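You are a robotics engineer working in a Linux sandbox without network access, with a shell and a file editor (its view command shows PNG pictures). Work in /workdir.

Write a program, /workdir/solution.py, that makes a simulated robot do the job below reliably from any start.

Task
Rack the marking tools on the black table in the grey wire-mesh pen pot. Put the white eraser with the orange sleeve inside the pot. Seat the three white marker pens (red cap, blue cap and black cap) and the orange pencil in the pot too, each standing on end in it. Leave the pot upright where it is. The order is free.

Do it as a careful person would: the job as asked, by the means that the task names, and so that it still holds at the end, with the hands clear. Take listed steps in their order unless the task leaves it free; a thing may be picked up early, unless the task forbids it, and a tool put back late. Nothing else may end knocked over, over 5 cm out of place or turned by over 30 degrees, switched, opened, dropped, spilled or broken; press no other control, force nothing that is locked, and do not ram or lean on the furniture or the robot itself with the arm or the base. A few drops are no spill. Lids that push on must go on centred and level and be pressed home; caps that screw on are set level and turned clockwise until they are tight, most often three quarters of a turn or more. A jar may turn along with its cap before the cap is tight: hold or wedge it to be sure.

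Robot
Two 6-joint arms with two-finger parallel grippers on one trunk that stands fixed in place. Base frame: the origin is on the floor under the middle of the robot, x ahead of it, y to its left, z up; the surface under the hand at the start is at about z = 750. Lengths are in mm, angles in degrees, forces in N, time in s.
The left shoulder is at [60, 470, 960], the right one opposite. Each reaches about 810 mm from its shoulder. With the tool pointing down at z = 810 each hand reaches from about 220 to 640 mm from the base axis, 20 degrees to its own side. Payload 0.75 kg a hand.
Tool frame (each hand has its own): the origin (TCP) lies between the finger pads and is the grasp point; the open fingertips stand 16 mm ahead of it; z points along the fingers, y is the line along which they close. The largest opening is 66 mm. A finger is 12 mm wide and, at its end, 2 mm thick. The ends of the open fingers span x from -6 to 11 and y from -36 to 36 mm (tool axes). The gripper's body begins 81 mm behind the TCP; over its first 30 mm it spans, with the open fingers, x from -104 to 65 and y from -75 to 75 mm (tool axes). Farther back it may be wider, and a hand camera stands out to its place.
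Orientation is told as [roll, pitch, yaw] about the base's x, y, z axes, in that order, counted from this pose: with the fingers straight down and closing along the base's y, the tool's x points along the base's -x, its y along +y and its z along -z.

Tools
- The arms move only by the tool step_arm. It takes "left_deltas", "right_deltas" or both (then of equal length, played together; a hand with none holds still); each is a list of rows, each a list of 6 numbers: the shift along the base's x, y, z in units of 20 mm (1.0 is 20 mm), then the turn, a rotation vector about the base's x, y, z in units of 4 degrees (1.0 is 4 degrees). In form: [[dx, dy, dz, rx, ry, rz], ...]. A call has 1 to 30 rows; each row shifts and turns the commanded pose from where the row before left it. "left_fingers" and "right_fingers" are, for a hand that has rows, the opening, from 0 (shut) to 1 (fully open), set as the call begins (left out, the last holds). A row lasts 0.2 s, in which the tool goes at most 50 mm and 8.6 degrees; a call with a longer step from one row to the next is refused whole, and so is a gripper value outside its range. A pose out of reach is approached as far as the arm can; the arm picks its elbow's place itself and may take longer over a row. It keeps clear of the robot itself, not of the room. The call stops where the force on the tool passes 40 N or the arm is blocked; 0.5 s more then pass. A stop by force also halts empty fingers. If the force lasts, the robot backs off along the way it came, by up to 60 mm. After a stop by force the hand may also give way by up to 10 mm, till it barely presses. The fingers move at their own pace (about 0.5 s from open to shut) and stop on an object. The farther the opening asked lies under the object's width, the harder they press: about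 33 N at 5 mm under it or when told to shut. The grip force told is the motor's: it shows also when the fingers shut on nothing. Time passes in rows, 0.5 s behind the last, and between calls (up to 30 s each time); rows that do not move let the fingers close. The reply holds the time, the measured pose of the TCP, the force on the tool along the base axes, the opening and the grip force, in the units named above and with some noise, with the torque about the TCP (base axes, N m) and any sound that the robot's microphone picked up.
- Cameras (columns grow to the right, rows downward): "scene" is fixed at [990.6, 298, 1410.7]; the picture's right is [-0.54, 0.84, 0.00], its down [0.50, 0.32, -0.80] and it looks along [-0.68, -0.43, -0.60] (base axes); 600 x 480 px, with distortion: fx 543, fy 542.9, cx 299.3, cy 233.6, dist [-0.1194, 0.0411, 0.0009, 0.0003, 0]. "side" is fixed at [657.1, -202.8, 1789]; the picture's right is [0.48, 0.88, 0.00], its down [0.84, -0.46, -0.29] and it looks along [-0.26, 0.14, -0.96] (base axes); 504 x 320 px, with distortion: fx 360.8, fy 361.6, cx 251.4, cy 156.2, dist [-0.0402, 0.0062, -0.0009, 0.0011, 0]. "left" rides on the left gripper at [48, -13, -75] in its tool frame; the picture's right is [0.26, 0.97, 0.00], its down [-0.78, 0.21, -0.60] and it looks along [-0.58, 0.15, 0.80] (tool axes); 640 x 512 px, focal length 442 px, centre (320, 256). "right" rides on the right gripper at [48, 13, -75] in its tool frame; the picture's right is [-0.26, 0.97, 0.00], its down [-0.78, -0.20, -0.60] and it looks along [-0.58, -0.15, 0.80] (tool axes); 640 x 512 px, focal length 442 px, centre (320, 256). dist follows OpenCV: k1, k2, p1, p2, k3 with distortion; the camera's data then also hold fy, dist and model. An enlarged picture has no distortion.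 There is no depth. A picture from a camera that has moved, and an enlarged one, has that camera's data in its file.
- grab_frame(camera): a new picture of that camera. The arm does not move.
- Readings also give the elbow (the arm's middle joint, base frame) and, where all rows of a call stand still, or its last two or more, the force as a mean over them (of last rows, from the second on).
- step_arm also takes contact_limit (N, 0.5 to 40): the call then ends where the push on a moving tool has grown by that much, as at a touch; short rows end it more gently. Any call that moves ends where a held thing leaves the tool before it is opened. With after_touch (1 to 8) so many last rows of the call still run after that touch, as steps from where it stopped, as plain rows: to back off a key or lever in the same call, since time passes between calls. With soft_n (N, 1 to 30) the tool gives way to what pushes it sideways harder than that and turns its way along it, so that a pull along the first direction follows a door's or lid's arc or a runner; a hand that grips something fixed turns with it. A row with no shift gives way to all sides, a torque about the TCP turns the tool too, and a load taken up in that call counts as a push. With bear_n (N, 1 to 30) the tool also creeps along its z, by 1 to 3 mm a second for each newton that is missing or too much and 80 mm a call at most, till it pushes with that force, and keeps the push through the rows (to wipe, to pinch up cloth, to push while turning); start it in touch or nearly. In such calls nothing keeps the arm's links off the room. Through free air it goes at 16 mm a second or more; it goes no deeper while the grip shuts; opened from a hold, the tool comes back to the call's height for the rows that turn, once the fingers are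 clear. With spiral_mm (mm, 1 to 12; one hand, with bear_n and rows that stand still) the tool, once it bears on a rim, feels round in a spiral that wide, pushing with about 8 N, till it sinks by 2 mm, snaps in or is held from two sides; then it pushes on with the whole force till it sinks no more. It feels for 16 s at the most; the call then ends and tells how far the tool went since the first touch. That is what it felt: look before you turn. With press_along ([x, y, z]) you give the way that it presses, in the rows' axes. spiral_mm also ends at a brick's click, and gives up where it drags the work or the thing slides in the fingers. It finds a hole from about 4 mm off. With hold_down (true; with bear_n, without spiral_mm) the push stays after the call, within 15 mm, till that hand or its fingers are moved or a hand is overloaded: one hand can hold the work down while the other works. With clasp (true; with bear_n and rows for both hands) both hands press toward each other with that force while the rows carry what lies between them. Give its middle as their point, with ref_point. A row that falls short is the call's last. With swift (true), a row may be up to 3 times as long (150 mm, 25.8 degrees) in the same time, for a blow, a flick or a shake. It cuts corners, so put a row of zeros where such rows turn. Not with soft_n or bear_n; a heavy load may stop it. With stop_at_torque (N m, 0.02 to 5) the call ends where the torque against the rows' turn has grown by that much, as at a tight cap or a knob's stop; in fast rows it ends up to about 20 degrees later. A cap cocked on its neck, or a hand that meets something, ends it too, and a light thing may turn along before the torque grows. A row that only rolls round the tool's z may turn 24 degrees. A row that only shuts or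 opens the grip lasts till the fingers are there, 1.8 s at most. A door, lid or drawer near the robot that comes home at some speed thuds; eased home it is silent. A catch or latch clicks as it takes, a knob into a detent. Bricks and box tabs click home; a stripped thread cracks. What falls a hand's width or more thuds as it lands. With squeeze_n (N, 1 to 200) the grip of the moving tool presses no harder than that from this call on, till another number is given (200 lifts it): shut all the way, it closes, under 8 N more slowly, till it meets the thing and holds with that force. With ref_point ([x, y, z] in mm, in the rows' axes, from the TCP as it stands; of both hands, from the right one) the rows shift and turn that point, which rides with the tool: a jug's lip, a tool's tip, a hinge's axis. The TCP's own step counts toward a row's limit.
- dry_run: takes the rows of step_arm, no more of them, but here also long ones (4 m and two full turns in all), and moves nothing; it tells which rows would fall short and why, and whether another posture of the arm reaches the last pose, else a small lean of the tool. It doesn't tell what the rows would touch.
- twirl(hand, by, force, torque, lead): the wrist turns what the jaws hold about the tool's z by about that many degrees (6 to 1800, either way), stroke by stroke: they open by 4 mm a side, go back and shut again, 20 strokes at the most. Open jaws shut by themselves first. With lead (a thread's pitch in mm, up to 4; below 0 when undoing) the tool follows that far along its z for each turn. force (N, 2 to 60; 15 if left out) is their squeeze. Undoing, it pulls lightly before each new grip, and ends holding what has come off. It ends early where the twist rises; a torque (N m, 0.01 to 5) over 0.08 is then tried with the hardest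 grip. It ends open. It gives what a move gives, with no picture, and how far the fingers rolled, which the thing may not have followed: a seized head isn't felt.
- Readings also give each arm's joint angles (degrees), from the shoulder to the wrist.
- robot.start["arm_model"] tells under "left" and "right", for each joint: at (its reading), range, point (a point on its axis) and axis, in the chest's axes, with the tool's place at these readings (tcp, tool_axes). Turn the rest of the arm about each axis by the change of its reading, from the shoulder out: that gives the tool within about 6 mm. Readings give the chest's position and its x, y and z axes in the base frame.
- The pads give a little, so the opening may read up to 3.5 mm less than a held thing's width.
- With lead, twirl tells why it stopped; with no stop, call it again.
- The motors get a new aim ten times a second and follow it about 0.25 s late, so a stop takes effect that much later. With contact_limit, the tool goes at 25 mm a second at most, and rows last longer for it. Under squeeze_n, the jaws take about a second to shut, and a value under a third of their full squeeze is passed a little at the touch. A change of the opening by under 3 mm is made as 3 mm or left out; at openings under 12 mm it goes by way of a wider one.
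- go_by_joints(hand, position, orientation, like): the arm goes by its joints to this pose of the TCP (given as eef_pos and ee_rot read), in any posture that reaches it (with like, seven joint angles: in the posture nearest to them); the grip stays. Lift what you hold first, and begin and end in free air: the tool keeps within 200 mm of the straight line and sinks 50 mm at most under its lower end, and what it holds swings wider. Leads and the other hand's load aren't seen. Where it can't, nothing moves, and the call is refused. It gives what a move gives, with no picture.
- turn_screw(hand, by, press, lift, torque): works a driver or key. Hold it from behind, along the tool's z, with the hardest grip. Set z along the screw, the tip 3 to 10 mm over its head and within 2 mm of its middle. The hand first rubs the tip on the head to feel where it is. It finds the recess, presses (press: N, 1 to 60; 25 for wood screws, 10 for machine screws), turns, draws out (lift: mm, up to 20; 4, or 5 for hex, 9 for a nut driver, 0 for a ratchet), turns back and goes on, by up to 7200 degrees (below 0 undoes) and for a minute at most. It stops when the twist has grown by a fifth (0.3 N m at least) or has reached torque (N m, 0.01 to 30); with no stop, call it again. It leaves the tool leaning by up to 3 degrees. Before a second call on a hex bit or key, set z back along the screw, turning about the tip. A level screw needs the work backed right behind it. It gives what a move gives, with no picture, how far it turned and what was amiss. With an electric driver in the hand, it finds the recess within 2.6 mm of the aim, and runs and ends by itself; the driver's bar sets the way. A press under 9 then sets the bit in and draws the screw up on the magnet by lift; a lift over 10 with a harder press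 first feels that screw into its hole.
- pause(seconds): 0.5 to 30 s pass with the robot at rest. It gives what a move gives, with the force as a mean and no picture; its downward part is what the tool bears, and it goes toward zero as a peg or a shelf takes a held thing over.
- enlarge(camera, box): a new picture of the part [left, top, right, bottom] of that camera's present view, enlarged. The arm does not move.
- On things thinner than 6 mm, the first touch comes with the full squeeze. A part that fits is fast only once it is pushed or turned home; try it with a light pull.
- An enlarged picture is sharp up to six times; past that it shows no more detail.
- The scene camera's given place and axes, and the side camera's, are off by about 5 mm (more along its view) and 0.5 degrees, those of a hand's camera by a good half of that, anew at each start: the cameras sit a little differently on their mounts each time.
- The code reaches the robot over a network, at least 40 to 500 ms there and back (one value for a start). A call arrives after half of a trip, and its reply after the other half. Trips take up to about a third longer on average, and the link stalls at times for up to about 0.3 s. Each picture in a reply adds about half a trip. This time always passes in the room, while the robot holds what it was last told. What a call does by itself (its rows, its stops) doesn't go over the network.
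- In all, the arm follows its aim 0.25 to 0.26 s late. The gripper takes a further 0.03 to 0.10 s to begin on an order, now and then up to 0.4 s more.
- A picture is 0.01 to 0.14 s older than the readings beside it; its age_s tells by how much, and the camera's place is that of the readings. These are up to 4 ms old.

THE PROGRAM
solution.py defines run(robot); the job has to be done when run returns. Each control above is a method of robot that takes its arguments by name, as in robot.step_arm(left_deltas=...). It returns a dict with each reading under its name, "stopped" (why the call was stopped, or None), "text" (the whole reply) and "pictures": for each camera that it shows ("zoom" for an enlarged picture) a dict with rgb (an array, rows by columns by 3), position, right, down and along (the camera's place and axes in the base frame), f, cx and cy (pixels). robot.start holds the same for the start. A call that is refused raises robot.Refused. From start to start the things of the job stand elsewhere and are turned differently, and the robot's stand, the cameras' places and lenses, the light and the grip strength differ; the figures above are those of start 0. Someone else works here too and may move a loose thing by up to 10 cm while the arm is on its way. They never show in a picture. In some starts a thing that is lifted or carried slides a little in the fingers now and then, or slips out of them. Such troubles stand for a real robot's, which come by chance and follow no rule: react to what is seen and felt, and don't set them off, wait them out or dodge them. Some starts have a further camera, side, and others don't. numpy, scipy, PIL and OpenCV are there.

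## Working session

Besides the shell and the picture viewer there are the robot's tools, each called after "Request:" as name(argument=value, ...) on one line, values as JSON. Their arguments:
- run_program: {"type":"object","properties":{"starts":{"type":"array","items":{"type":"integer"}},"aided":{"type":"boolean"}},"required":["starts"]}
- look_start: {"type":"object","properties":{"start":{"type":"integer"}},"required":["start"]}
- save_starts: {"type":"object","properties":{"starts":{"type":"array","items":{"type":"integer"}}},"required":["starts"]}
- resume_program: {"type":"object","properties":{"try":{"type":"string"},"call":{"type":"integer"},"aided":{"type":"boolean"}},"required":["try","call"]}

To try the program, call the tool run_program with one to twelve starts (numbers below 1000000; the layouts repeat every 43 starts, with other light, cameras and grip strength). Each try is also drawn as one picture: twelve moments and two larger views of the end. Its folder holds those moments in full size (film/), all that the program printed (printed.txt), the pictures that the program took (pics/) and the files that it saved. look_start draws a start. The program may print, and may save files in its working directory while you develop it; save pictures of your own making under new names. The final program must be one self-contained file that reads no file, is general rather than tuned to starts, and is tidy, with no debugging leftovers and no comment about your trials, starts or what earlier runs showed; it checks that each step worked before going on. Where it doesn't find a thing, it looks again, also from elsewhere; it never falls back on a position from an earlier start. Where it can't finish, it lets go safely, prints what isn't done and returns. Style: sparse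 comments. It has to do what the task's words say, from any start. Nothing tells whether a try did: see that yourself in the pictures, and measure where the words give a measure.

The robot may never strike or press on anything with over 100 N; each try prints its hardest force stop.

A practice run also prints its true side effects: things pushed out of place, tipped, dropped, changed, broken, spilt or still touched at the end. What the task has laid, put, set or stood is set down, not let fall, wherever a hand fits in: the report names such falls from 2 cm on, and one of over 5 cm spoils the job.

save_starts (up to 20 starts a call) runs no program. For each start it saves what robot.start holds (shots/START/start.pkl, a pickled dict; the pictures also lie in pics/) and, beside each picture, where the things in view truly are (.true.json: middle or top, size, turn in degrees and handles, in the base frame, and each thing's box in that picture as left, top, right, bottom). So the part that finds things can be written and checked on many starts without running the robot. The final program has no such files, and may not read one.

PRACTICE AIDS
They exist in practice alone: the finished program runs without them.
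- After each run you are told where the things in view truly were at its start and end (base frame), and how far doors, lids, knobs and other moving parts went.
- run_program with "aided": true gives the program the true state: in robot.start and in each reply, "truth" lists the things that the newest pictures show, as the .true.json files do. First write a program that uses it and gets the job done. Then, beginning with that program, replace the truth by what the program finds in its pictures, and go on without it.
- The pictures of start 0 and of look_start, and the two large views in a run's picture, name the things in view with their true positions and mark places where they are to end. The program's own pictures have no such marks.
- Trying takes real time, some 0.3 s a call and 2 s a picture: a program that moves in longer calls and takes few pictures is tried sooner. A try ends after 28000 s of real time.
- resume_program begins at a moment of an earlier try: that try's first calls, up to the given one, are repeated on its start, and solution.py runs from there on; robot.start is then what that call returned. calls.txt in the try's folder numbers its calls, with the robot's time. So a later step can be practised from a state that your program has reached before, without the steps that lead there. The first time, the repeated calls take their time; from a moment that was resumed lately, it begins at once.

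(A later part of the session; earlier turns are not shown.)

```bash
cd /workdir && grep -nE '^\[(16[5-9]|1[7-9][0-9]|2[0-9][0-9])\]' runs/018_start50/dbg.txt | head -3; n=$(grep -nE '^\[16[0-9]\]' runs/018_start50/dbg.txt | head -1 | cut -d: -f1); sed -n "$n,$((n+150))p" runs/018_start50/dbg.txt | cut -c1-190
```

```text
186:[165] go [291. 270. 828.] miss 1.3 off [-0.5  0.4 -1.8] w 19.2 F [-1.9, 2.2, -11.1]
187:[166] pursue n=361 score 0.59 blu[ 4.  -1.5 -1. ] az96 el0 (T yaw-83 tilt1 z807) moved [-0.3 -1.4 -2.5] 1deg le:0.45/0.9 sc:0.74/0.9
188:[166] t=377 left: blu[ 4.5 -0.2 -0.1] az97 el0 (T yaw-83 tilt1 z807) m0.78
[162] touch 1.3 Fz 7.2
[163] grip 0 -> 19.2 tool [290.8 269.6 769.1] lowest 751.3
[164] go [291. 270. 789.] miss 1.5 off [-0.8 -0.2 -2. ] w 19.2 F [7.9, -8.3, -10.7]
[165] go [291. 270. 828.] miss 1.3 off [-0.5  0.4 -1.8] w 19.2 F [-1.9, 2.2, -11.1]
[166] pursue n=361 score 0.59 blu[ 4.  -1.5 -1. ] az96 el0 (T yaw-83 tilt1 z807) moved [-0.3 -1.4 -2.5] 1deg le:0.45/0.9 sc:0.74/0.9
[166] t=377 left: blu[ 4.5 -0.2 -0.1] az97 el0 (T yaw-83 tilt1 z807) m0.78
[167] t=377 scene: blu[ 3.6 -1.6 -0.6] az-83 el0 (T yaw-83 tilt1 z807) m0.75
[170] travel left [-51.  18.  90.  66.  48.  95.] err 0.2
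[171] pursue n=361 score 0.63 blu[44.6 -3.4  5.5] az178 el53 (T yaw-163 tilt91 z905) moved [43.  -3.7  6.3] 37deg le:0.68/1.0 sc:0.16/0.1
[171] t=395 left: blu[42.3 -3.3  7.9] az177 el53 (T yaw-163 tilt91 z905) m0.68; pot[ 1.1 -1.4 -0.6] m0.32
[172] t=395 scene: 
[171] pursue n=1 score 0.53 era[-1.1 -1.2  0.2] az44 el89 (T yaw-111 tilt90 z754) moved [-0.4  0.2 -0. ] 2deg le:0.53/0.5 sc:0.00/0.0
[171] pursue n=1 score 0.00 red[-0.9 -1.9  1.2] az-151 el90 (T yaw-94 tilt90 z754) moved [0. 0. 0.] 0deg le:0.00/0.0 sc:0.00/0.0
[171] pursue n=1197 score 0.17 red[-31.  -24.7  -4. ] az-97 el65 (T yaw-94 tilt90 z754) moved [-30.1 -22.7  -5.2] 24deg le:0.17/0.5 sc:0.00/0.0
[173] travel left [-43.  31.  52.  19.  83. 138.] err 0.4
[174] pursue n=271 score 0.59 blu[ 1.3  0.  -3. ] az-0 el54 (T yaw-1 tilt54 z929) moved [-38.4   1.6  15. ] 37deg le:0.37/0.9 sc:0.88/0.4
[174] t=402 left: blu[ 1.3  0.4 -1.8] az-1 el54 (T yaw-1 tilt54 z929) m0.58; pot[ 1.2 -1.1 -0.7] m0.32
[175] t=402 scene: blu[ 0.8 -0.3 -2.3] az-1 el54 (T yaw-1 tilt54 z929) m0.89; pot[ 0.9 -1.3 -0.7] m0.26
[174] pursue n=1 score 0.43 era[ 0.  -1.6  0.1] az-101 el89 (T yaw-111 tilt90 z754) moved [ 1.2 -0.4 -0.1] 2deg le:0.45/1.0 sc:0.41/1.0
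[174] pursue n=1 score 0.39 red[-0.9 -2.4  1.4] az40 el89 (T yaw-94 tilt90 z754) moved [-0.  -0.5  0.2] 1deg le:0.53/1.0 sc:0.01/0.2
[174] pursue n=1216 score 0.39 red[-0.9 -2.4  1.4] az40 el89 (T yaw-94 tilt90 z754) moved [-0.  -0.5  0.2] 1deg le:0.53/1.0 sc:0.01/0.2
[176] travel left [-51.  18.  90.  66.  48.  95.] err 0.3
[177] pursue n=316 score 0.64 blu[43.2 -3.5  9.1] az177 el53 (T yaw180 tilt91 z906) moved [40.1 -3.2 10.9] 37deg le:0.69/1.0 sc:0.19/0.1
[177] t=410 left: blu[40.9 -3.2 11.3] az177 el53 (T yaw180 tilt91 z906) m0.69; pot[ 1.1 -1.2 -0.8] m0.31
[178] t=410 scene: 
[177] pursue n=1 score 0.51 era[-0.4 -1.3  0.1] az43 el89 (T yaw-111 tilt90 z754) moved [-0.4  0.2 -0. ] 2deg le:0.51/0.4 sc:0.00/0.0
[177] pursue n=1 score 0.00 red[-0.9 -1.9  1.2] az-151 el90 (T yaw-94 tilt90 z754) moved [0. 0. 0.] 0deg le:0.00/0.0 sc:0.00/0.0
[177] pursue n=1196 score 0.13 red[-32.6 -25.3  -1.9] az-105 el72 (T yaw-94 tilt90 z754) moved [-31.7 -23.3  -3.1] 18deg le:0.13/0.5 sc:0.00/0.0
[179] travel left [-43.  31.  52.  19.  82. 138.] err 0.3
[180] pursue n=316 score 0.55 blu[ 1.6  0.1 -2.6] az-1 el53 (T yaw-2 tilt54 z925) moved [-38.1   1.8  11.3] 37deg le:0.29/0.9 sc:0.89/0.4
[180] t=418 left: blu[ 1.3  0.6 -1.3] az-2 el54 (T yaw-2 tilt54 z925) m0.60; pot[ 1.2 -0.9 -0.8] m0.34
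[181] t=418 scene: blu[ 0.9  0.1 -1.6] az-2 el53 (T yaw-2 tilt54 z925) m0.90; pot[ 1.1 -1.  -0.8] m0.33
[180] pursue n=1 score 0.41 era[ 0.1 -1.6 -0.2] az-103 el89 (T yaw-111 tilt90 z754) moved [ 0.5 -0.2 -0.2] 2deg le:0.41/1.0 sc:0.41/0.9
[180] pursue n=1 score 0.39 red[-0.9 -2.5  1.3] az50 el89 (T yaw-94 tilt90 z754) moved [ 0.  -0.6  0.1] 1deg le:0.55/1.0 sc:-0.03/0.2
[180] pursue n=1198 score 0.39 red[-0.9 -2.5  1.3] az50 el89 (T yaw-94 tilt90 z754) moved [ 0.  -0.6  0.1] 1deg le:0.55/1.0 sc:-0.03/0.2
the blue marker or the pot doesn't keep still
!!!!! RECOVER 181
===== blue marker
[184] pursue n=316 score 0.72 blu[ 1.2  0.1 -1.9] az-2 el53 (T yaw-2 tilt54 z925) moved [-0.1  0.1 -0.1] 0deg le:0.59/0.8 sc:0.90/0.4
[184] t=425 left: blu[ 1.4  0.1 -1.2] az-2 el54 (T yaw-2 tilt54 z925) m0.60; pot[ 1.1 -0.9 -0.9] m0.32
[185] t=425 scene: blu[ 1.1 -0.1 -1.8] az-2 el53 (T yaw-2 tilt54 z925) m0.90; pot[ 1.1 -0.8 -0.9] m0.38
[184] pursue n=1 score 0.42 era[ 0.2 -1.6 -0.4] az-117 el89 (T yaw-111 tilt90 z754) moved [ 0.6 -0.2 -0.5] 2deg le:0.44/1.0 sc:0.41/0.9
[184] pursue n=1 score 0.41 red[-0.9 -2.3  1.5] az49 el90 (T yaw-94 tilt90 z754) moved [-0.1 -0.3  0.3] 1deg le:0.52/1.0 sc:0.04/0.2
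[186] travel left [-51.  18.  90.  66.  48.  95.] err 0.2
[187] pursue n=316 score 0.55 blu[ 2.6  0.9 -0.3] az161 el89 (T yaw-174 tilt90 z905) moved [-0.6  0.4  1.8] 0deg le:0.60/0.8 sc:0.17/0.1
[187] t=430 left: blu[ 2.6  0.7 -0.2] az163 el89 (T yaw-174 tilt90 z905) m0.60
[188] t=430 scene: 
[187] pursue n=1 score 0.30 era[ 2.4 -3.  -0.2] az138 el88 (T yaw-111 tilt90 z754) moved [ 2.2 -1.5  0.2] 2deg le:0.38/0.2 sc:0.00/0.0
[187] pursue n=1329 score 0.58 era[7.7 1.6 0.1] az-46 el89 (T yaw-111 tilt90 z754) moved [7.6 3.2 0.5] 179deg le:0.58/0.3 sc:0.00/0.0
[187] pursue n=1 score 0.00 red[-0.9 -1.9  1.2] az-151 el90 (T yaw-94 tilt90 z754) moved [0. 0. 0.] 0deg le:0.00/0.0 sc:0.00/0.0
[187] pursue n=1177 score 0.09 red[-30.3 -29.3  -0.7] az-106 el74 (T yaw-94 tilt90 z754) moved [-29.4 -27.4  -1.9] 16deg le:0.09/0.5 sc:0.00/0.0
[189] t=430 scene: 
[191] travel left [  8. -25. 128.   0.  77.   0.] err 0.4
[192] t=448 scene: pot[ 1.4 -0.8 -0.9] m0.49
the pot wasn't to be seen under the hand
!!!!! RECOVER 192
===== blue marker
[195] pursue n=361 score 0.71 blu[ 2.9 -3.8 -0.5] az-171 el32 (T yaw-171 tilt32 z905) moved [ 0.6 -0.2 -0.3] 0deg le:0.74/0.7 sc:0.02/0.0
[195] t=452 left: blu[ 3.4 -3.5 -1.3] az-171 el32 (T yaw-171 tilt32 z905) m0.71
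[196] t=452 scene: 
[198] travel left [-51.  17.  92.  66.  47.  94.] err 0.2
[199] pursue n=361 score 0.54 blu[ 2.6  0.8 -0.2] az166 el89 (T yaw-166 tilt90 z904) moved [-0.4  0.1  1.6] 0deg le:0.59/0.8 sc:0.19/0.1
[199] t=466 left: blu[ 2.6  0.6 -0.2] az163 el89 (T yaw-166 tilt90 z904) m0.59; pot[ 1.4 -0.8 -0.9] m0.63
[200] t=466 scene: 
[199] pursue n=1 score 0.18 era[ 5.4  2.6 -0.2] az-95 el87 (T yaw-111 tilt90 z754) moved [-2.4  1.  -0.2] 2deg le:0.27/0.2 sc:0.00/0.0
[199] pursue n=1321 score 0.69 era[-3.6  7.2  0. ] az-45 el88 (T yaw-111 tilt90 z754) moved [-11.3   5.5  -0. ] 1deg le:0.69/0.4 sc:0.00/0.0
[199] pursue n=1 score 0.00 red[-0.9 -1.9  1.2] az-151 el90 (T yaw-94 tilt90 z754) moved [0. 0. 0.] 0deg le:0.00/0.0 sc:0.00/0.0
[199] pursue n=1150 score 0.14 red[-34.5 -23.   -3.4] az-88 el67 (T yaw-94 tilt90 z754) moved [-33.6 -21.   -4.6] 23deg le:0.14/0.6 sc:0.00/0.0
[203] travel left [-18.  41.  51. -55.  87. -88.] err 0.3
[204] pursue n=361 score 0.51 blu[ 2.9 -3.  -2.4] az-110 el89 (T yaw-151 tilt89 z902) moved [-0.3 -0.4 -2.6] 1deg le:0.20/0.8 sc:0.82/0.9
[204] t=489 left: bla[ 2.2  1.7 -0. ] m0.76; pot[ 1.7 -0.8 -0.8] m0.62
[205] t=489 scene: blu[ 1.9 -2.6 -1.4] az-126 el89 (T yaw-151 tilt89 z902) m0.84; pot[ 1.7 -0.8 -0.9] m0.60
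[204] pursue n=1 score 0.09 era[-4.2  7.1  1.2] az-119 el89 (T yaw-111 tilt90 z754) moved [-0.6 -0.1  1.2] 2deg le:0.03/0.4 sc:0.13/1.0
[204] pursue n=1310 score 0.55 era[-0.4 -1.3 -0.2] az-19 el88 (T yaw-111 tilt90 z754) moved [ 3.1 -8.4 -0.2] 179deg le:0.49/0.6 sc:0.60/1.0
[204] pursue n=1 score 0.53 red[-0.7 -1.9  0.9] az-12 el89 (T yaw-94 tilt90 z754) moved [ 0.1  0.  -0.3] 1deg le:0.52/1.0 sc:0.54/1.0
[208] travel left [-51.  18.  90.  66.  48.  95.] err 0.3
[209] pursue n=361 score 0.64 blu[42.  -3.3  9.9] az178 el53 (T yaw-88 tilt90 z902) moved [39.  -3.2 10.7] 37deg le:0.68/1.0 sc:0.19/0.1
[209] t=509 left: blu[39.7 -2.9 12.5] az177 el54 (T yaw-88 tilt90 z902) m0.66; pot[ 1.7 -0.7 -0.9] m0.41
[210] t=509 scene: 
[209] pursue n=1 score 0.31 era[-1.3 -0.8 -0.3] az11 el89 (T yaw-111 tilt90 z754) moved [-0.8  0.5 -0.1] 2deg le:0.31/0.5 sc:0.00/0.0
[209] pursue n=1303 score 0.61 era[ 2.5  5.2 -0. ] az15 el89 (T yaw-111 tilt90 z754) moved [2.9 6.5 0.1] 178deg le:0.61/0.4 sc:0.00/0.0
[209] pursue n=1 score 0.00 red[-0.7 -1.9  0.9] az-12 el89 (T yaw-94 tilt90 z754) moved [0. 0. 0.] 0deg le:0.00/0.0 sc:0.03/0.0
[209] pursue n=1139 score 0.12 red[-31.5 -23.5  -3.7] az-105 el64 (T yaw-94 tilt90 z754) moved [-30.7 -21.6  -4.5] 26deg le:0.12/0.5 sc:0.00/0.0
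[211] travel left [-43.  30.  54.  19.  81. 138.] err 0.2
[212] pursue n=316 score 0.69 blu[ 0.8  0.2 -2.5] az-2 el53 (T yaw-2 tilt54 z923) moved [-38.2   2.4   9.9] 37deg le:0.53/0.8 sc:0.89/0.5
[212] t=518 left: blu[ 0.9  0.1 -2.1] az-2 el53 (T yaw-2 tilt54 z923) m0.59; pot[ 1.6 -0.4 -0.9] m0.34
[213] t=518 scene: blu[ 0.6 -0.2 -2.3] az-2 el53 (T yaw-2 tilt54 z923) m0.90; pot[ 1.6 -0.4 -0.9] m0.46
[212] pursue n=1 score 0.15 era[1.1 3.4 0.2] az-26 el87 (T yaw-111 tilt90 z754) moved [-1.3 -1.8  0.2] 3deg le:0.23/1.0 sc:0.07/0.9
[212] pursue n=1294 score 0.44 era[ 1.2 -2.3 -0.6] az157 el88 (T yaw-111 tilt90 z754) moved [-1.2 -7.5 -0.5] 178deg le:0.47/1.0 sc:0.41/1.0
[212] pursue n=1 score 0.37 red[-0.8 -2.4  1.1] az51 el89 (T yaw-94 tilt90 z754) moved [-0.  -0.5  0.3] 1deg le:0.52/1.0 sc:-0.00/0.2
[212] pursue n=1232 score 0.37 red[-0.8 -2.4  1.1] az51 el89 (T yaw-94 tilt90 z754) moved [-0.  -0.5  0.3] 1deg le:0.52/1.0 sc:-0.00/0.2
the blue marker or the pot doesn't keep still
!!!!! RECOVER 213
===== blue marker
[216] pursue n=316 score 0.72 blu[ 1.6 -0.1 -1.3] az-2 el54 (T yaw-2 tilt54 z923) moved [-0.   0.1  0.1] 0deg le:0.59/0.8 sc:0.90/0.4
[216] t=527 left: blu[ 1.7 -0.1 -0.9] az-2 el54 (T yaw-2 tilt54 z923) m0.59; pot[ 1.7 -0.4 -1. ] m0.31
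[217] t=527 scene: blu[ 1.5 -0.3 -1.3] az-2 el54 (T yaw-2 tilt54 z923) m0.90; pot[ 1.7 -0.4 -1. ] m0.51
[216] pursue n=1 score 0.45 era[ 0.8 -2.1 -0.5] az165 el89 (T yaw-111 tilt90 z754) moved [-0.5  0.2  0.1] 1deg le:0.50/1.0 sc:0.40/1.0
[216] pursue n=1 score 0.39 red[-0.7 -2.2  1.4] az24 el90 (T yaw-94 tilt90 z754) moved [ 0.1 -0.3  0.5] 1deg le:0.49/1.0 sc:0.13/0.2
[216] pursue n=1217 score 0.39 red[-0.7 -2.2  1.4] az24 el90 (T yaw-94 tilt90 z754) moved [ 0.1 -0.3  0.5] 1deg le:0.49/1.0 sc:0.13/0.2
[218] travel left [-51.  18.  90.  66.  48.  95.] err 0.3
[219] pursue n=316 score 0.65 blu[42.3 -3.1  8.6] az177 el53 (T yaw-159 tilt90 z904) moved [40.  -3.4 10.3] 36deg le:0.70/1.0 sc:0.19/0.1
[219] t=534 left: blu[40.5 -2.6 11.1] az177 el53 (T yaw-159 tilt90 z904) m0.69; pot[ 1.7 -0.5 -1. ] m0.38
[220] t=534 scene: 
[219] pursue n=1 score 0.31 era[ 1.4 -2.4 -0.4] az130 el88 (T yaw-111 tilt90 z754) moved [ 0.7 -0.3  0.1] 1deg le:0.31/0.5 sc:0.00/0.0
[219] pursue n=1295 score 0.80 era[-0.3  1.7 -0. ] az129 el84 (T yaw-111 tilt90 z754) moved [-1.1  3.8  0.5] 175deg le:0.80/0.4 sc:0.00/0.0
[219] pursue n=1 score 0.00 red[-0.7 -1.9  0.9] az-12 el89 (T yaw-94 tilt90 z754) moved [0. 0. 0.] 0deg le:0.00/0.0 sc:0.00/0.0
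[219] pursue n=1171 score 0.14 red[-31.5 -23.5  -4.1] az-91 el66 (T yaw-94 tilt90 z754) moved [-30.7 -21.6  -5. ] 24deg le:0.14/0.5 sc:0.00/0.0
[221] travel left [-43.  31.  53.  19.  82. 138.] err 0.3
[222] pursue n=316 score 0.53 blu[ 1.3 -0.4 -2.6] az-2 el54 (T yaw-3 tilt54 z924) moved [-37.7   2.2  11.7] 36deg le:0.27/0.9 sc:0.90/0.4
[222] t=544 left: blu[ 0.9 -0.  -1.6] az-2 el53 (T yaw-3 tilt54 z924) m0.59; pot[ 1.6 -0.1 -1. ] m0.33
[223] t=544 scene: blu[ 0.7 -0.4 -1.7] az-3 el53 (T yaw-3 tilt54 z924) m0.90; pot[ 1.7 -0.3 -1. ] m0.51
[222] pursue n=1 score 0.20 era[-0.3 -1.5  0. ] az138 el82 (T yaw-111 tilt90 z754) moved [ 0.  -3.2  0. ] 3deg le:0.34/1.0 sc:0.07/0.9
[222] pursue n=1294 score 0.42 era[ 0.1 -1.8 -0.1] az-145 el89 (T yaw-111 tilt90 z754) moved [ 0.4 -3.5 -0. ] 174deg le:0.46/1.0 sc:0.38/1.0
[222] pursue n=1 score 0.39 red[-0.7 -2.4  0.9] az59 el89 (T yaw-94 tilt90 z754) moved [ 0.1 -0.5  0.1] 1deg le:0.54/1.0 sc:0.01/0.2
[222] pursue n=1225 score 0.39 red[-0.7 -2.4  0.9] az59 el89 (T yaw-94 tilt90 z754) moved [ 0.1 -0.5  0.1] 1deg le:0.54/1.0 sc:0.01/0.2
[224] travel left [-51.  17.  91.  67.  48.  94.] err 0.2
[225] pursue n=316 score 0.66 blu[43.2 -3.2  8.9] az177 el53 (T yaw-126 tilt90 z904) moved [40.  -3.5 10.4] 37deg le:0.71/1.0 sc:0.19/0.1
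[225] t=553 left: blu[41.3 -2.9 11.3] az177 el53 (T yaw-126 tilt90 z904) m0.71; pot[ 1.6 -0.3 -1. ] m0.45
[226] t=553 scene: 
[225] pursue n=1 score 0.26 era[ 0.3 -1.7 -0. ] az142 el90 (T yaw-111 tilt90 z754) moved [0.2 0.1 0. ] 1deg le:0.26/0.6 sc:0.00/0.0
[225] pursue n=1293 score 0.69 era[-2.6  7.2  0.1] az-31 el87 (T yaw-111 tilt90 z754) moved [-2.8  9.   0.2] 177deg le:0.69/0.3 sc:0.00/0.0
[225] pursue n=1 score 0.00 red[-0.7 -1.9  0.9] az-12 el89 (T yaw-94 tilt90 z754) moved [0. 0. 0.] 0deg le:0.00/0.0 sc:0.07/0.0
[225] pursue n=1130 score 0.15 red[-36.4 -19.5  -2.7] az-98 el69 (T yaw-94 tilt90 z754) moved [-35.7 -17.6  -3.5] 21deg le:0.15/0.5 sc:0.00/0.0
[227] travel left [-42.  35.  46.  19.  84. 140.] err 0.2
[228] pursue n=316 score 0.72 blu[ 1.2 -0.1 -1.6] az-2 el53 (T yaw-2 tilt54 z925) moved [-38.4   2.6  12.4] 37deg le:0.61/0.8 sc:0.89/0.4
[228] t=563 left: blu[ 1.2 -0.3 -1.5] az-2 el53 (T yaw-2 tilt54 z925) m0.63; pot[ 1.7  0.  -0.9] m0.31
[229] t=563 scene: blu[ 1.1 -0.6 -1.5] az-2 el53 (T yaw-2 tilt54 z925) m0.90; pot[ 1.7 -0.2 -0.9] m0.57
[228] pursue n=1 score 0.19 era[-3.1  7.  -0. ] az-30 el87 (T yaw-111 tilt90 z754) moved [-0.5 -0.2 -0.2] 0deg le:0.29/0.6 sc:0.10/1.0
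[228] pursue n=1290 score 0.64 era[-0.3 -1.2 -0.4] az-39 el88 (T yaw-111 tilt90 z754) moved [ 2.3 -8.4 -0.5] 180deg le:0.83/0.4 sc:0.49/1.0
[228] pursue n=1 score 0.33 red[ 0.2 -1.8  0.1] az140 el90 (T yaw-94 tilt90 z754) moved [ 0.9  0.1 -0.7] 1deg le:0.29/1.0 sc:0.41/0.3
[228] pursue n=1201 score 0.33 red[ 0.2 -1.8  0.1] az140 el90 (T yaw-94 tilt90 z754) moved [ 0.9  0.1 -0.7] 1deg le:0.29/1.0 sc:0.41/0.3
the blue marker or the pot doesn't keep still
!!!!! RECOVER 229
===== blue marker
[232] pursue n=316 score 0.73 blu[ 1.6  0.3 -2. ] az-2 el53 (T yaw-2 tilt54 z925) moved [-0.   0.1 -0. ] 0deg le:0.63/0.8 sc:0.89/0.4
[232] t=573 left: blu[ 1.6  0.2 -1.9] az-2 el53 (T yaw-2 tilt54 z925) m0.63; pot[ 1.7 -0.2 -0.9] m0.32
[233] t=573 scene: blu[ 1.6  0.2 -2.1] az-2 el53 (T yaw-2 tilt54 z925) m0.90; pot[ 1.6 -0.2 -1. ] m0.55
[232] pursue n=1 score 0.64 era[-0.6 -1.2 -0.3] az-35 el87 (T yaw-111 tilt90 z754) moved [-0.3  0.   0.1] 0deg le:0.87/0.4 sc:0.50/1.0
[232] pursue n=1 score 0.30 red[-0.1 -2.   0.5] az110 el90 (T yaw-94 tilt90 z754) moved [ 0.7 -0.1 -0.4] 1deg le:0.29/1.0 sc:0.34/0.3
[232] pursue n=1203 score 0.30 red[-0.1 -2.   0.5] az110 el90 (T yaw-94 tilt90 z754) moved [ 0.7 -0.1 -0.4] 1deg le:0.29/1.0 sc:0.34/0.3
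[234] travel left [-51.  18.  90.  66.  48.  95.] err 0.1
[235] pursue n=316 score 0.62 blu[44.5 -3.5  5.5] az177 el54 (T yaw-168 tilt90 z906) moved [42.6 -3.6  6.9] 36deg le:0.67/1.0 sc:0.17/0.1
[235] t=580 left: blu[42.7 -3.3  8.1] az177 el53 (T yaw-168 tilt90 z906) m0.71; pot[ 1.5 -0.1 -0.9] m0.47
[236] t=580 scene: 
[235] pursue n=1 score 0.52 era[-1.  -0.7 -0.4] az27 el89 (T yaw-111 tilt90 z754) moved [-0.5  0.5 -0.1] 2deg le:0.52/0.4 sc:0.00/0.0
[235] pursue n=1 score 0.00 red[-0.7 -1.9  0.9] az-12 el89 (T yaw-94 tilt90 z754) moved [0. 0. 0.] 0deg le:0.00/0.0 sc:0.00/0.0
[235] pursue n=1193 score 0.17 red[-31.2 -23.8  -3.9] az-91 el64 (T yaw-94 tilt90 z754) moved [-30.4 -21.9  -4.8] 26deg le:0.17/0.5 sc:0.00/0.0
[239] travel left [ -33.   25.   61.   -6.   74. -151.] err 0.2
[240] pursue n=271 score 0.57 blu[ 2.4 -0.4 -2.6] az-62 el54 (T yaw-62 tilt54 z931) moved [-16.9  34.3  15.9] 36deg le:0.37/0.8 sc:0.78/0.8
[240] t=602 left: bla[ 2.6  1.  -0. ] m0.93; blu[ 2.3  0.2 -2.3] az-62 el54 (T yaw-62 tilt54 z931) m0.55; pen[ 1.4 -1.6  0.6] m0.57; pot[ 1.5  0.2 -0.9] m0.53
```

```bash
cd /workdir/dev && cat t29.py t31.py dv.py load.py; cat b_view.py c_model.py
```

```text
exec(open('load.py').read())
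run=sys.argv[1]
ims=show(run,[int(c) for c in sys.argv[2:]])
mont(ims,w=640,h=512)
exec(open('load.py').read())
run=sys.argv[1]; c0,c1=int(sys.argv[2]),int(sys.argv[3])
M=pickle.load(open(f'/workdir/runs/{run}/moves.pkl','rb'))
c=max(c for c,_ in calls_of(run) if c<=c0); E,v=replay(run,c); B=E.belief
pot=B.pose('pot').p
for n,hand,cmd,q,stop,held,F in M:
    if c0<=n<=c1:
        T=B.tool(hand,q=q); s=''
        if held and B.holder.get(held): s=f'foot {T(foot_of(held,B.own_pose(held))[0])-pot}'
        print(n,hand,len(cmd),'tool',T.p,s,'q',np.degrees(q),'cmd-q',np.array2string(np.degrees(cmd[-1]-q+SAG*loads(q)),precision=2),F,stop and stop[:30])
print([ (t['name'],t['centre'],t['yaw'],t['tilt']) for t in v.truth if 'pen' in t['name']], pot)
import pickle, json, glob, os, sys, time
np.set_printoptions(precision=1, suppress=True, linewidth=200)
def truth_things(tr, view=None):
    out=[]
    for t in tr:
        n={'pen pot':'pot','eraser':'eraser','orange pencil':'pencil','marker pen':'marker'}.get(t['name'])
        if n: out.append((n,t))
    return out
def start_truth(i):
    s=pickle.load(open(f'/workdir/shots/{i}/start.pkl','rb'))
    v=View(s['pictures']['scene'],'scene'); res={}
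    for n,t in truth_things(json.load(open(f'/workdir/shots/{i}/pics/000_scene.true.json'))['things']):
        x,y,_=t['centre']; yaw=rad(t['yaw'])
        if n=='marker':
            P=lying('red marker',x,y,yaw); P=P.moved(P.R[:,1]*-0.0)
            c=np.median(sample(v.rgb,v.pixels(P([[a,b,0] for a in range(30,60,4) for b in (-3,0,3)]))),0)
            res.setdefault('m',[]).append((c,P))
        else: res[n]=lying(n,x,y,yaw)
    m=res.pop('m'); m.sort(key=lambda a:a[0][0]-a[0][2])
    for n,(c,P) in zip(['blue marker','black marker','red marker'],m): res[n]=P
    return s,res
def draw(view, items, gain=1.0):
    im=np.clip(view.rgb[...,::-1]*gain,0,255).astype(np.uint8).copy()
    im[view.clear<0.5]=im[view.clear<0.5]//2+np.array([40,0,0],np.uint8)
    for it in items:
        name,pose=it[:2]; col=it[2] if len(it)>2 else (0,255,0)
        t=Trace(view,name,pose)
        for u in t.uv[t.weight>0]:
            if np.all(np.abs(u)<3000): cv2.circle(im,(int(round(u[0]*4)),int(round(u[1]*4))),4,col,-1,cv2.LINE_AA,2)
    return im
from mont import mont
def tool_pose(o,h): return Pose(o[h+'_eef_pos'], Rotation.from_euler('xyz',o[h+'_ee_rot'],degrees=True).as_matrix()@DOWN)
def deg6(d): return np.r_[d[:3],np.degrees(d[3:])]
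def unplain(o):
    if isinstance(o,tuple) and o and o[0]=='pose': return Pose(o[1],o[2])
    if isinstance(o,dict): return {k:unplain(v) for k,v in o.items()}
    return o
class Dummy: pass
_logs={}
def replay(run, call):
    """Eyes (with belief as before that picture) and the view taken at that call."""
    d=f'/workdir/runs/{run}'
    if run not in _logs: _logs[run]=pickle.load(open(d+'/log.pkl','rb'))
    e=[e for e in _logs[run] if e['pic'][0]==call][0]
    files=sorted((f for f in glob.glob(d+'/pics/*.png') if not os.path.basename(f).startswith('000_')),key=lambda f:int(os.path.basename(f).split('_')[0]))
    pic=dict(e['pic'][2]); pic['rgb']=cv2.imread(files[e['npic']-1])[...,::-1]
    B=Belief()
    for k,v in unplain(e['belief']).items(): setattr(B,k,copy.deepcopy(v))
    E=Eyes.__new__(Eyes); E.belief=B; E.arms=Dummy(); E.arms.opening=e['opening']; E.racked=list(e['racked']); E.facing=dict(e['facing']); E.ruled_out={n:[] for n in SHAPES}; E.fixed={}; E.sightings={n:[] for n in SHAPES}; E.backgrounds={}
    v=View(pic,e['camera']); v.file=files[e['npic']-1]; v.truth=e['truth']; v.call=call
    E.furnish(v)
    if e['camera'] in HANDS: hide_fingers(v,B.tool(e['camera']),e['opening'][e['camera']])
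    return E,v
import copy
def calls_of(run):
    if run not in _logs: _logs[run]=pickle.load(open(f'/workdir/runs/{run}/log.pkl','rb'))
    return [(e['pic'][0],e['camera']) for e in _logs[run]]
def show(run, calls, cols=3, w=520, gain=1.0):
    ims=[]
    for c in calls:
        E,v=replay(run,c); im=draw(v,[(n,E.belief.pose(n)) for n in E.belief.base],gain); im=cv2.resize(im,(640,512)); cv2.putText(im,f'{run[4:]} {c} {v.camera}',(4,20),0,0.7,(0,255,255),2); ims.append(im)
    return ims
def votes_pic(v,name,P,size=500,label=''):
    t=Trace(v,name,P); votes,seen=t.votes(); H=size/2
    im=v.rgb[...,::-1].astype(np.uint8).copy(); c0=np.clip(t.uv,0,v.size).mean(0); h=min(max(np.ptp(t.uv,axis=0).max()*.8,30),400)
    M=np.array([[H/h,0,H-c0[0]*H/h],[0,H/h,H-c0[1]*H/h]]); im=cv2.warpAffine(im,M,(size,size))
    for u,a,s in zip(t.uv,votes,seen):
        q=M@np.r_[u,1]
        if np.abs(q).max()<3000: cv2.circle(im,(int(q[0]),int(q[1])),3,(255,0,0) if s==0 else (0,int(255*max(a,0)),int(255*min(1,1-a))),-1)
    cv2.putText(im,f'{label} {t.match():.2f}',(4,20),0,0.6,(0,255,255),2)
    return im
import glob as _g
for _f in sorted(_g.glob('/workdir/dev/[a-k]_*.py'))+['/workdir/dev/dv.py']: exec(compile(open(_f).read(),_f,'exec'))
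cv2.setNumThreads(1)
# ---------------------------------------------------------------- pictures

WHITE, GREY, RED, BLUE, ORANGE, DARK = range(6)
BRIGHT = 95


def layers_of(rgb):
    r, g, b = cv2.split(rgb)
    grey = (r + g + b) / 3
    return np.stack([np.minimum(np.minimum(r, g), b), grey, r - np.maximum(g, b), b - r,
                     np.minimum(r, 1.3 * g) - b, -np.maximum(np.maximum(r, g), b)])


def sample(image, uv):
    flat = uv.reshape(-1, uv.shape[-2], 2).astype(np.float32) if uv.ndim > 2 else uv[None].astype(np.float32)
    out = cv2.remap(image, flat, None, cv2.INTER_LINEAR, borderMode=cv2.BORDER_REPLICATE)
    return out.reshape(uv.shape[:-1] + image.shape[2:])


def behind(eye, points, balls):
    centres, rays = balls[:, :3] - eye, points - eye
    along = unit(rays) @ centres.T
    inside = balls[:, 3] ** 2 - (centres ** 2).sum(1) + along ** 2
    return ((inside > 0) & (along > 0) & (along < norm(rays, axis=1)[:, None] - 2)).any(1)


class View:
    def __init__(self, picture, camera):
        self.camera = camera
        self.rgb = np.asarray(picture["rgb"])[..., :3].astype(np.float32)
        axes = np.c_[picture["right"], picture["down"], picture["along"]]
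        self.told = self.pose = Pose(picture["position"], Rotation.from_matrix(axes).as_matrix())
        self.f = vec(picture["f"], picture.get("fy", picture["f"]))
        self.c = vec(picture["cx"], picture["cy"])
        self.dist = picture.get("dist")
        self.size = vec(self.rgb.shape[1], self.rgb.shape[0])
        self.clear = np.ones(self.rgb.shape[:2], np.float32)
        self.clear[[0, 1, -2, -1]] = 0
        self.clear[:, [0, 1, -2, -1]] = 0
        self.blockers = {}
        self.cache = {}

    def pixels(self, points):
        d = (np.asarray(points) - self.pose.p) @ self.pose.R
        xy = np.clip(d[..., :2] / np.maximum(d[..., 2:], 1.0), -4, 4)
        if self.dist is not None:
            k1, k2, p1, p2, k3 = self.dist
            x, y = xy[..., 0], xy[..., 1]
            r = np.minimum(x * x + y * y, 1.2)
            g = 1 + r * (k1 + r * (k2 + r * k3))
            xy = np.stack([x * g + 2 * p1 * x * y + p2 * (r + 2 * x * x),
                           y * g + p1 * (r + 2 * y * y) + 2 * p2 * x * y], -1)
        return xy * self.f + self.c

    def scale(self, points):
        """Pixels to the millimetre."""
        return self.f[0] / np.maximum((points - self.pose.p) @ self.pose.R[:, 2], 20.0)

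    def shows(self, uv):
        return sample(self.clear, uv) > 0.9

    def blocked(self, points, name):
        """Which points lie behind the balls that stand for other things."""
        balls = [b for owner, b in self.blockers.items() if owner != name]
        return behind(self.pose.p, points, np.vstack(balls)) if balls else np.zeros(len(points), bool)

    def layers(self, blur):
        if blur not in self.cache:
            self.cache[blur] = layers_of(cv2.GaussianBlur(self.rgb, (0, 0), blur))
        return self.cache[blur]

    def hide(self, points, margin=3):
        uv = np.clip(self.pixels(points), -3000, 3000)
        hull = cv2.convexHull(uv.round().astype(np.int32))
        cv2.fillConvexPoly(self.clear, hull, 0)
        cv2.polylines(self.clear, [hull], True, 0, 2 * margin + 1)

    def without(self, things):
        """The same view with these things, each a set of balls, blanked out."""
        view = copy.copy(self)
        view.clear = self.clear.copy()
        for balls in things:
            view.hide(np.vstack([balls[:, :3] + (balls[:, 3:] + 3) * way for way in np.r_[np.eye(3), -np.eye(3)]]), 2)
        return view


# ---------------------------------------------------------------- shapes
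# An outline is a table of rows: point, tangent, outward direction, layer, weight, ridge width.

def outline_rows(points, tangent, outward, layer, weight=1.0, ridge=0.0):
    rows = np.empty((len(points), 12))
    rows[:, :3], rows[:, 3:6], rows[:, 6:9] = points, tangent, outward
    rows[:, 9:] = layer, weight, ridge
    return rows


class Rod:
    """Round about its x axis. Sides are (from, to, radii, layer), rings (place, radius, way, layer, is an end)."""

    def __init__(self, length, radius, sides, rings):
        self.length, self.radius, self.sides, self.rings = length, radius, sides, rings
        self.rest, self.half = radius, vec(length / 2, radius, radius)
        x = np.linspace(-1, 1, int(length / max(radius, 5)) + 1) * (length / 2 - 0.7 * radius)
        self.balls = np.c_[x, 0 * x, 0 * x, 0 * x + radius]

    def outline(self, eye):
        x = vec(1, 0, 0)
        away = max(math.hypot(eye[1], eye[2]), self.radius + 1)
        front = unit(vec(0, eye[1], eye[2]))
        side = np.cross(x, front)
        out = []
        for s0, s1, r0, r1, layer in self.sides:
            t = np.linspace(0, 1, max(2, int((s1 - s0) / 4)))[:, None]
            s, r = s0 + (s1 - s0) * t, r0 + (r1 - r0) * t
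            for sign in (-1, 1):
                n = sign * side * np.sqrt(1 - (r / away) ** 2) + front * r / away
                tangent = x + n * (r1 - r0) / (s1 - s0)
                out.append(outline_rows(s * x + r * n, tangent, n, layer, 0.4 if layer == DARK else 1))
        for s, r, way, layer, end in self.rings:
            faces_eye = end and (eye[0] - s) * way > 0
            limit = 0.75 * math.acos(r / away * (-1 if faces_eye else 1))
            a = np.linspace(-limit, limit, 7 if r > 5 else 3)[:, None]
            n = (-front if faces_eye else front) * np.cos(a) + side * np.sin(a)
            out.append(outline_rows(s * x + r * n, np.cross(x, n), way * x, layer, 0.4 if layer == DARK else 1))
        return np.vstack(out)


def marker(colour):
    sides = [(-57, 16, 8.55, 8.55, WHITE), (24, 61, 8.9, 8.9, colour), (-66, -61, 8.55, 8.55, colour)]
    rings = [(-59.5, 8.55, -1, WHITE, False), (18.5, 8.55, 1, WHITE, False),
             (-67.5, 8.4, -1, colour, True), (67.3, 7.2, 1, colour, True)]
    if colour != DARK:
        rings.append((21.2, 8.9, -1, colour, False))
    return Rod(135, 9, sides, rings)


def pencil():
    sides = [(-45, 44, 3.75, 3.75, ORANGE), (49, 57, 2.9, 1.5, GREY), (-62.5, -59.5, 3.2, 3.2, GREY)]
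    rings = [(-47.5, 3.7, -1, ORANGE, False), (-64, 2.4, -1, GREY, True), (60, 0.9, 1, GREY, False)]
    return Rod(128, 3.6, sides, rings)


class Eraser:
    length, radius, rest, half = 62, 11, 6, vec(31, 11, 6)
    balls = np.array([(x, y, 0, 6.5) for x in np.linspace(-26, 26, 9) for y in (-5.5, 0, 5.5)])

    # Boxes: from, to, half width, half height, layer, and the ends that belong to them.
    parts = ((-30.3, 7.3, 11.2, 6.1, ORANGE, ()), (7.3, 30.8, 10.6, 5.6, WHITE, (1,)), (-30.8, -30.3, 10.6, 5.6, WHITE, (-1,)))

    def __init__(self):
        self.edges = []
        for x0, x1, hy, hz, layer, capped in self.parts:
            mid, half, axes = vec((x0 + x1) / 2, 0, 0), vec((x1 - x0) / 2, hy, hz), np.eye(3)
            for k, a, b in itertools.product(np.flatnonzero(half > 2), (-1, 1), (-1, 1)):
                faces = axes[(k + 1) % 3] * a, axes[(k + 2) % 3] * b
                t = np.linspace(-1, 1, int(half[k] / 1.7))[:, None] * (half[k] - 2)
                points = mid + sum(faces) * half + t * axes[k]
                shown = [n[0] in capped if n[0] else half[0] > 2 for n in faces]
                self.edges.append((points[0], faces, shown, [outline_rows(points, axes[k], n, layer) for n in faces[::-1]]))

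    def outline(self, eye):
        out = []
        for point, faces, shown, rows in self.edges:
            seen = [show and (eye - point) @ n > 0 for n, show in zip(faces, shown)]
            if seen[0] != seen[1]:
                out.append(rows[int(seen[1])])
        return np.vstack(out or rows)


class Pot:
    radius, inner, height, floor, rest = 41, 37.5, 98, 4, 0
    balls = np.array([(*(39.3 * bearing(rad(a))[:2]), z, 2) for a in range(0, 360, 20) for z in (0, 97)])

    def outline(self, eye):
        a = np.linspace(0, 2 * math.pi, 60, endpoint=False)
        n = np.c_[np.cos(a), np.sin(a), 0 * a]
        tangent = np.cross(UP, n)
        return np.vstack([outline_rows(39.3 * n + 97.6 * UP, tangent, n, GREY, 1, 3.0),
                          outline_rows(40.7 * n + 10.8 * UP, tangent, n, GREY, 0.7)])


CAPS = {"red marker": RED, "blue marker": BLUE, "black marker": DARK}
SHAPES = {"pot": Pot(), "eraser": Eraser(), "pencil": pencil(), **{name: marker(cap) for name, cap in CAPS.items()}}
TOOLS = [name for name in SHAPES if name != "pot"]
POT = SHAPES["pot"]


def placed(balls, pose):
    return np.c_[pose(balls[:, :3]), balls[:, 3]]


def depths(balls, others):
    """How deep each of these balls lies in any of the others."""
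    return (balls[:, 3:] + others[:, 3] - cdist(balls[:, :3], others[:, :3])).max(1)


def lying(name, x, y, yaw):
    return Pose((x, y, TABLE + SHAPES[name].rest), rot_z(yaw))


def resting(name, pose):
    """The nearest pose in which a thing rests on the table."""
    if name != "eraser":
        return lying(name, *pose.p[:2], heading(pose.R[:, 0]))
    k = np.argmax(np.abs(pose.R[2]))
    R = rot_of(turn_between(pose.R[:, k] * np.sign(pose.R[2, k]), UP)) @ pose.R
    return Pose((*pose.p[:2], TABLE + Eraser.half[k]), R)


def on_end(pose):
    return abs(pose.R[2, 0]) > 0.7


def ends(name, pose):
    """The lower and the upper end of a thing."""
    half = pose.R[:, 0] * math.copysign(SHAPES[name].length / 2, pose.R[2, 0])
    return pose.p - half, pose.p + half


class Trace:
    """An outline as it falls in a picture."""

    def __init__(self, view, name, pose):
        rows = SHAPES[name].outline(pose.inv()(view.pose.p))
        self.view, self.points = view, rows[:, :3]
        self.layer, self.full = rows[:, 9].astype(int), rows[:, 10].sum()
        world = pose(np.stack([rows[:, :3], rows[:, :3] + 0.2 * rows[:, 3:6], rows[:, :3] + 0.2 * rows[:, 6:9]]))
        uv, ahead, out = view.pixels(world)
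        normal = unit((ahead - uv)[:, ::-1] * (1, -1))
        self.uv, self.normal = uv, normal * np.sign(((out - uv) * normal).sum(1) + 1e-12)[:, None]
        scale = view.scale(world[0])
        self.ridge = rows[:, 11] * scale
        self.weight = rows[:, 10] * (scale < view.f[0] / 21) * ~view.blocked(world[0], name)

    def contrast(self, uv, reach, blur):
        """How much the places uv (points x tries x 2) look like this outline."""
        stack = self.view.layers(blur)
        out = np.zeros(uv.shape[:2], np.float32)
        for layer in np.unique(self.layer):
            k = self.layer == layer
            ridge = self.ridge[k].max() > 0
            step = (self.normal[k] * (np.maximum(0.5 * self.ridge[k] + 0.8 * reach, 1.5)[:, None]
                                      if ridge else reach))[:, None]
            inner, outer = sample(stack[layer], uv[k] - step), sample(stack[layer], uv[k] + step)
            level = sample(stack[GREY], uv[k])
            if ridge:
                out[k] = (level - 0.35 * (inner + outer) - 0.3 * np.maximum(inner, outer)) / (0.2 * level + 10)
            else:
                out[k] = (inner - outer) / (0.25 * level + (8 if layer == DARK else 14))
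        return out

    def votes(self, reach=1.5, blur=0.8):
        """For each point, how far the picture confirms it and how much it counts."""
        inner, outer = (sample(self.view.layers(blur)[WHITE], self.uv + way * reach * self.normal) for way in (-1, 1))
        white_on_white = (self.layer == WHITE) & (outer > BRIGHT) & (inner > 0.45 * outer) & (inner < 1.3 * outer)
        votes = np.tanh(self.contrast(self.uv[:, None], reach, blur))[:, 0]
        return votes, self.view.shows(self.uv) * self.weight * ~white_on_white

    def in_sight(self):
        return (self.view.shows(self.uv) * self.weight).sum() / self.full

    def match(self, reach=1.5, blur=0.8):
        """How well the visible outline is confirmed, its weakest colour counting extra."""
        votes, seen = self.votes(reach, blur)
        parts = [self.layer == layer for layer in np.unique(self.layer) if layer not in (DARK, GREY)]
        parts = [votes[k] @ seen[k] / seen[k].sum() for k in parts if seen[k].sum() > 5]
        whole = votes @ seen / max(seen.sum(), 0.3 * self.full)
        told = seen.sum() / max(self.in_sight() * self.full, 1)
        return (0.6 * whole + 0.4 * min(parts + [whole])) * (0.65 + 0.35 * told)

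    def edges(self, span):
        """Nearest fitting edges within span pixels: model points, picture places, normals, weights."""
        t = np.arange(-span, span + 0.1, 0.5)
        uv = self.uv[:, None] + t[None, :, None] * self.normal[:, None]
        raw = self.contrast(uv, 1.5, 0.8)
        seen = self.view.shows(uv)
        best = np.argmax(np.minimum(raw, 1 + 0.1 * raw) * seen * np.exp(-0.5 * (t / span) ** 2), 1)
        rows = np.arange(len(raw))
        for _ in range(3):
            best = np.clip(best, 1, len(t) - 2)
            best = best + np.argmax(np.stack([raw[rows, best + i] for i in (-1, 0, 1)]), 0) - 1
        ok = (best > 0) & (best < len(t) - 1)
        best = np.clip(best, 1, len(t) - 2)
        a, b, c = (raw[rows, best + i] for i in (-1, 0, 1))
        offset = t[best] + 0.5 * np.clip(0.5 * (a - c) / np.minimum(a - 2 * b + c, -1e-6), -1, 1)
        weight = self.weight * np.clip(b, 0, 1) * ok * seen[rows, best] * (b > 0.15)
        k = weight > 0
        return self.points[k], (self.uv + offset[:, None] * self.normal)[k], self.normal[k], weight[k]


def fit(sights, place, cov, spans, seen_at=None):
    """Fits outlines to edges. A sight is (view, name); place(d) gives their poses for a change d of covariance cov.

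    Returns the change, its new covariance and how far it strains the old one."""
    n = len(cov)
    root = np.linalg.cholesky(cov + 1e-13 * np.eye(n))
    z, H = np.zeros(n), np.eye(n)
    for span in spans:
        poses = place(root @ z)
        found = [Trace(view, name, pose).edges(span) for (view, name), pose in zip(sights, seen_at or poses)]
        twists = np.array([[b.minus(a) for a, b in zip(poses, place(root @ (z + 0.01 * e)))] for e in np.eye(n)]) / 0.01
        for soft in (99, 99, 20, 5, 2) if seen_at else (span / 2, span / 4, span / 8):
            H, g = np.eye(n), z.copy()
            for k, pose in enumerate(place(root @ z)):
                (points, uv, normal, weight), view = found[k], sights[k][0]
                if len(points) < 4:
                    continue
                X = pose(points)
                miss = ((view.pixels(X + np.r_[np.zeros((1, 3)), 0.05 * np.eye(3)][:, None]) - uv) * normal).sum(2)
                slope = (miss[1:] - miss[0]).T / 0.05
                J = np.c_[slope, np.cross(X - pose.p, slope)] @ twists[:, k].T
                noise = np.hypot(0.6, 0.2 * view.scale(X))
                w = weight / (6 * noise ** 2) / (1 + (miss[0] / np.maximum(soft, noise)) ** 2)
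                H += J.T @ (J * w[:, None])
                g += J.T @ (w * miss[0])
            z = z - np.linalg.solve(H, g)
        seen_at = None
    return root @ z, root @ np.linalg.inv(H) @ root.T, z @ z


def refine(views, name, pose, cov, slack=4.0):
    """The pose near this one that fits the views best; slack is how far off it may be, in mm."""
    span = float(np.clip(slack * max(view.scale(pose.p) for view in views), 3, 14))
    d = fit([(view, name) for view in views], lambda d: [pose.moved(d[:3], d[3:])] * len(views),
            cov, (span, span / 2 + 1, 2.5))[0]
    return pose.moved(d[:3], d[3:])


# Cross sections of a finger: tool z, least and greatest x, inner and outer face from the gap's side.
FINGER = np.array([(16, -3, 8, 0, 2), (-30, -20, 18.5, 4.6, 24), (-38, -23, 20.5, 5.4, 26),
                   (-42, -25, 27, 5.8, 27), (-50, -26, 31, 6.6, 27.5), (-56, -22, 29, 7.2, 27.5)])


def finger_corners(section, side, opening):
    z, x0, x1, y0, y1 = section
    return [(x, side * (opening / 2 + y), z) for x in (x0, x1) for y in (y0, y1)]


def hide_fingers(view, tool, opening):
    for side in (-1, 1):
        for a, b in zip(FINGER, FINGER[1:]):
            view.hide(tool(finger_corners(a, side, opening) + finger_corners(b, side, opening)), 5)
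```

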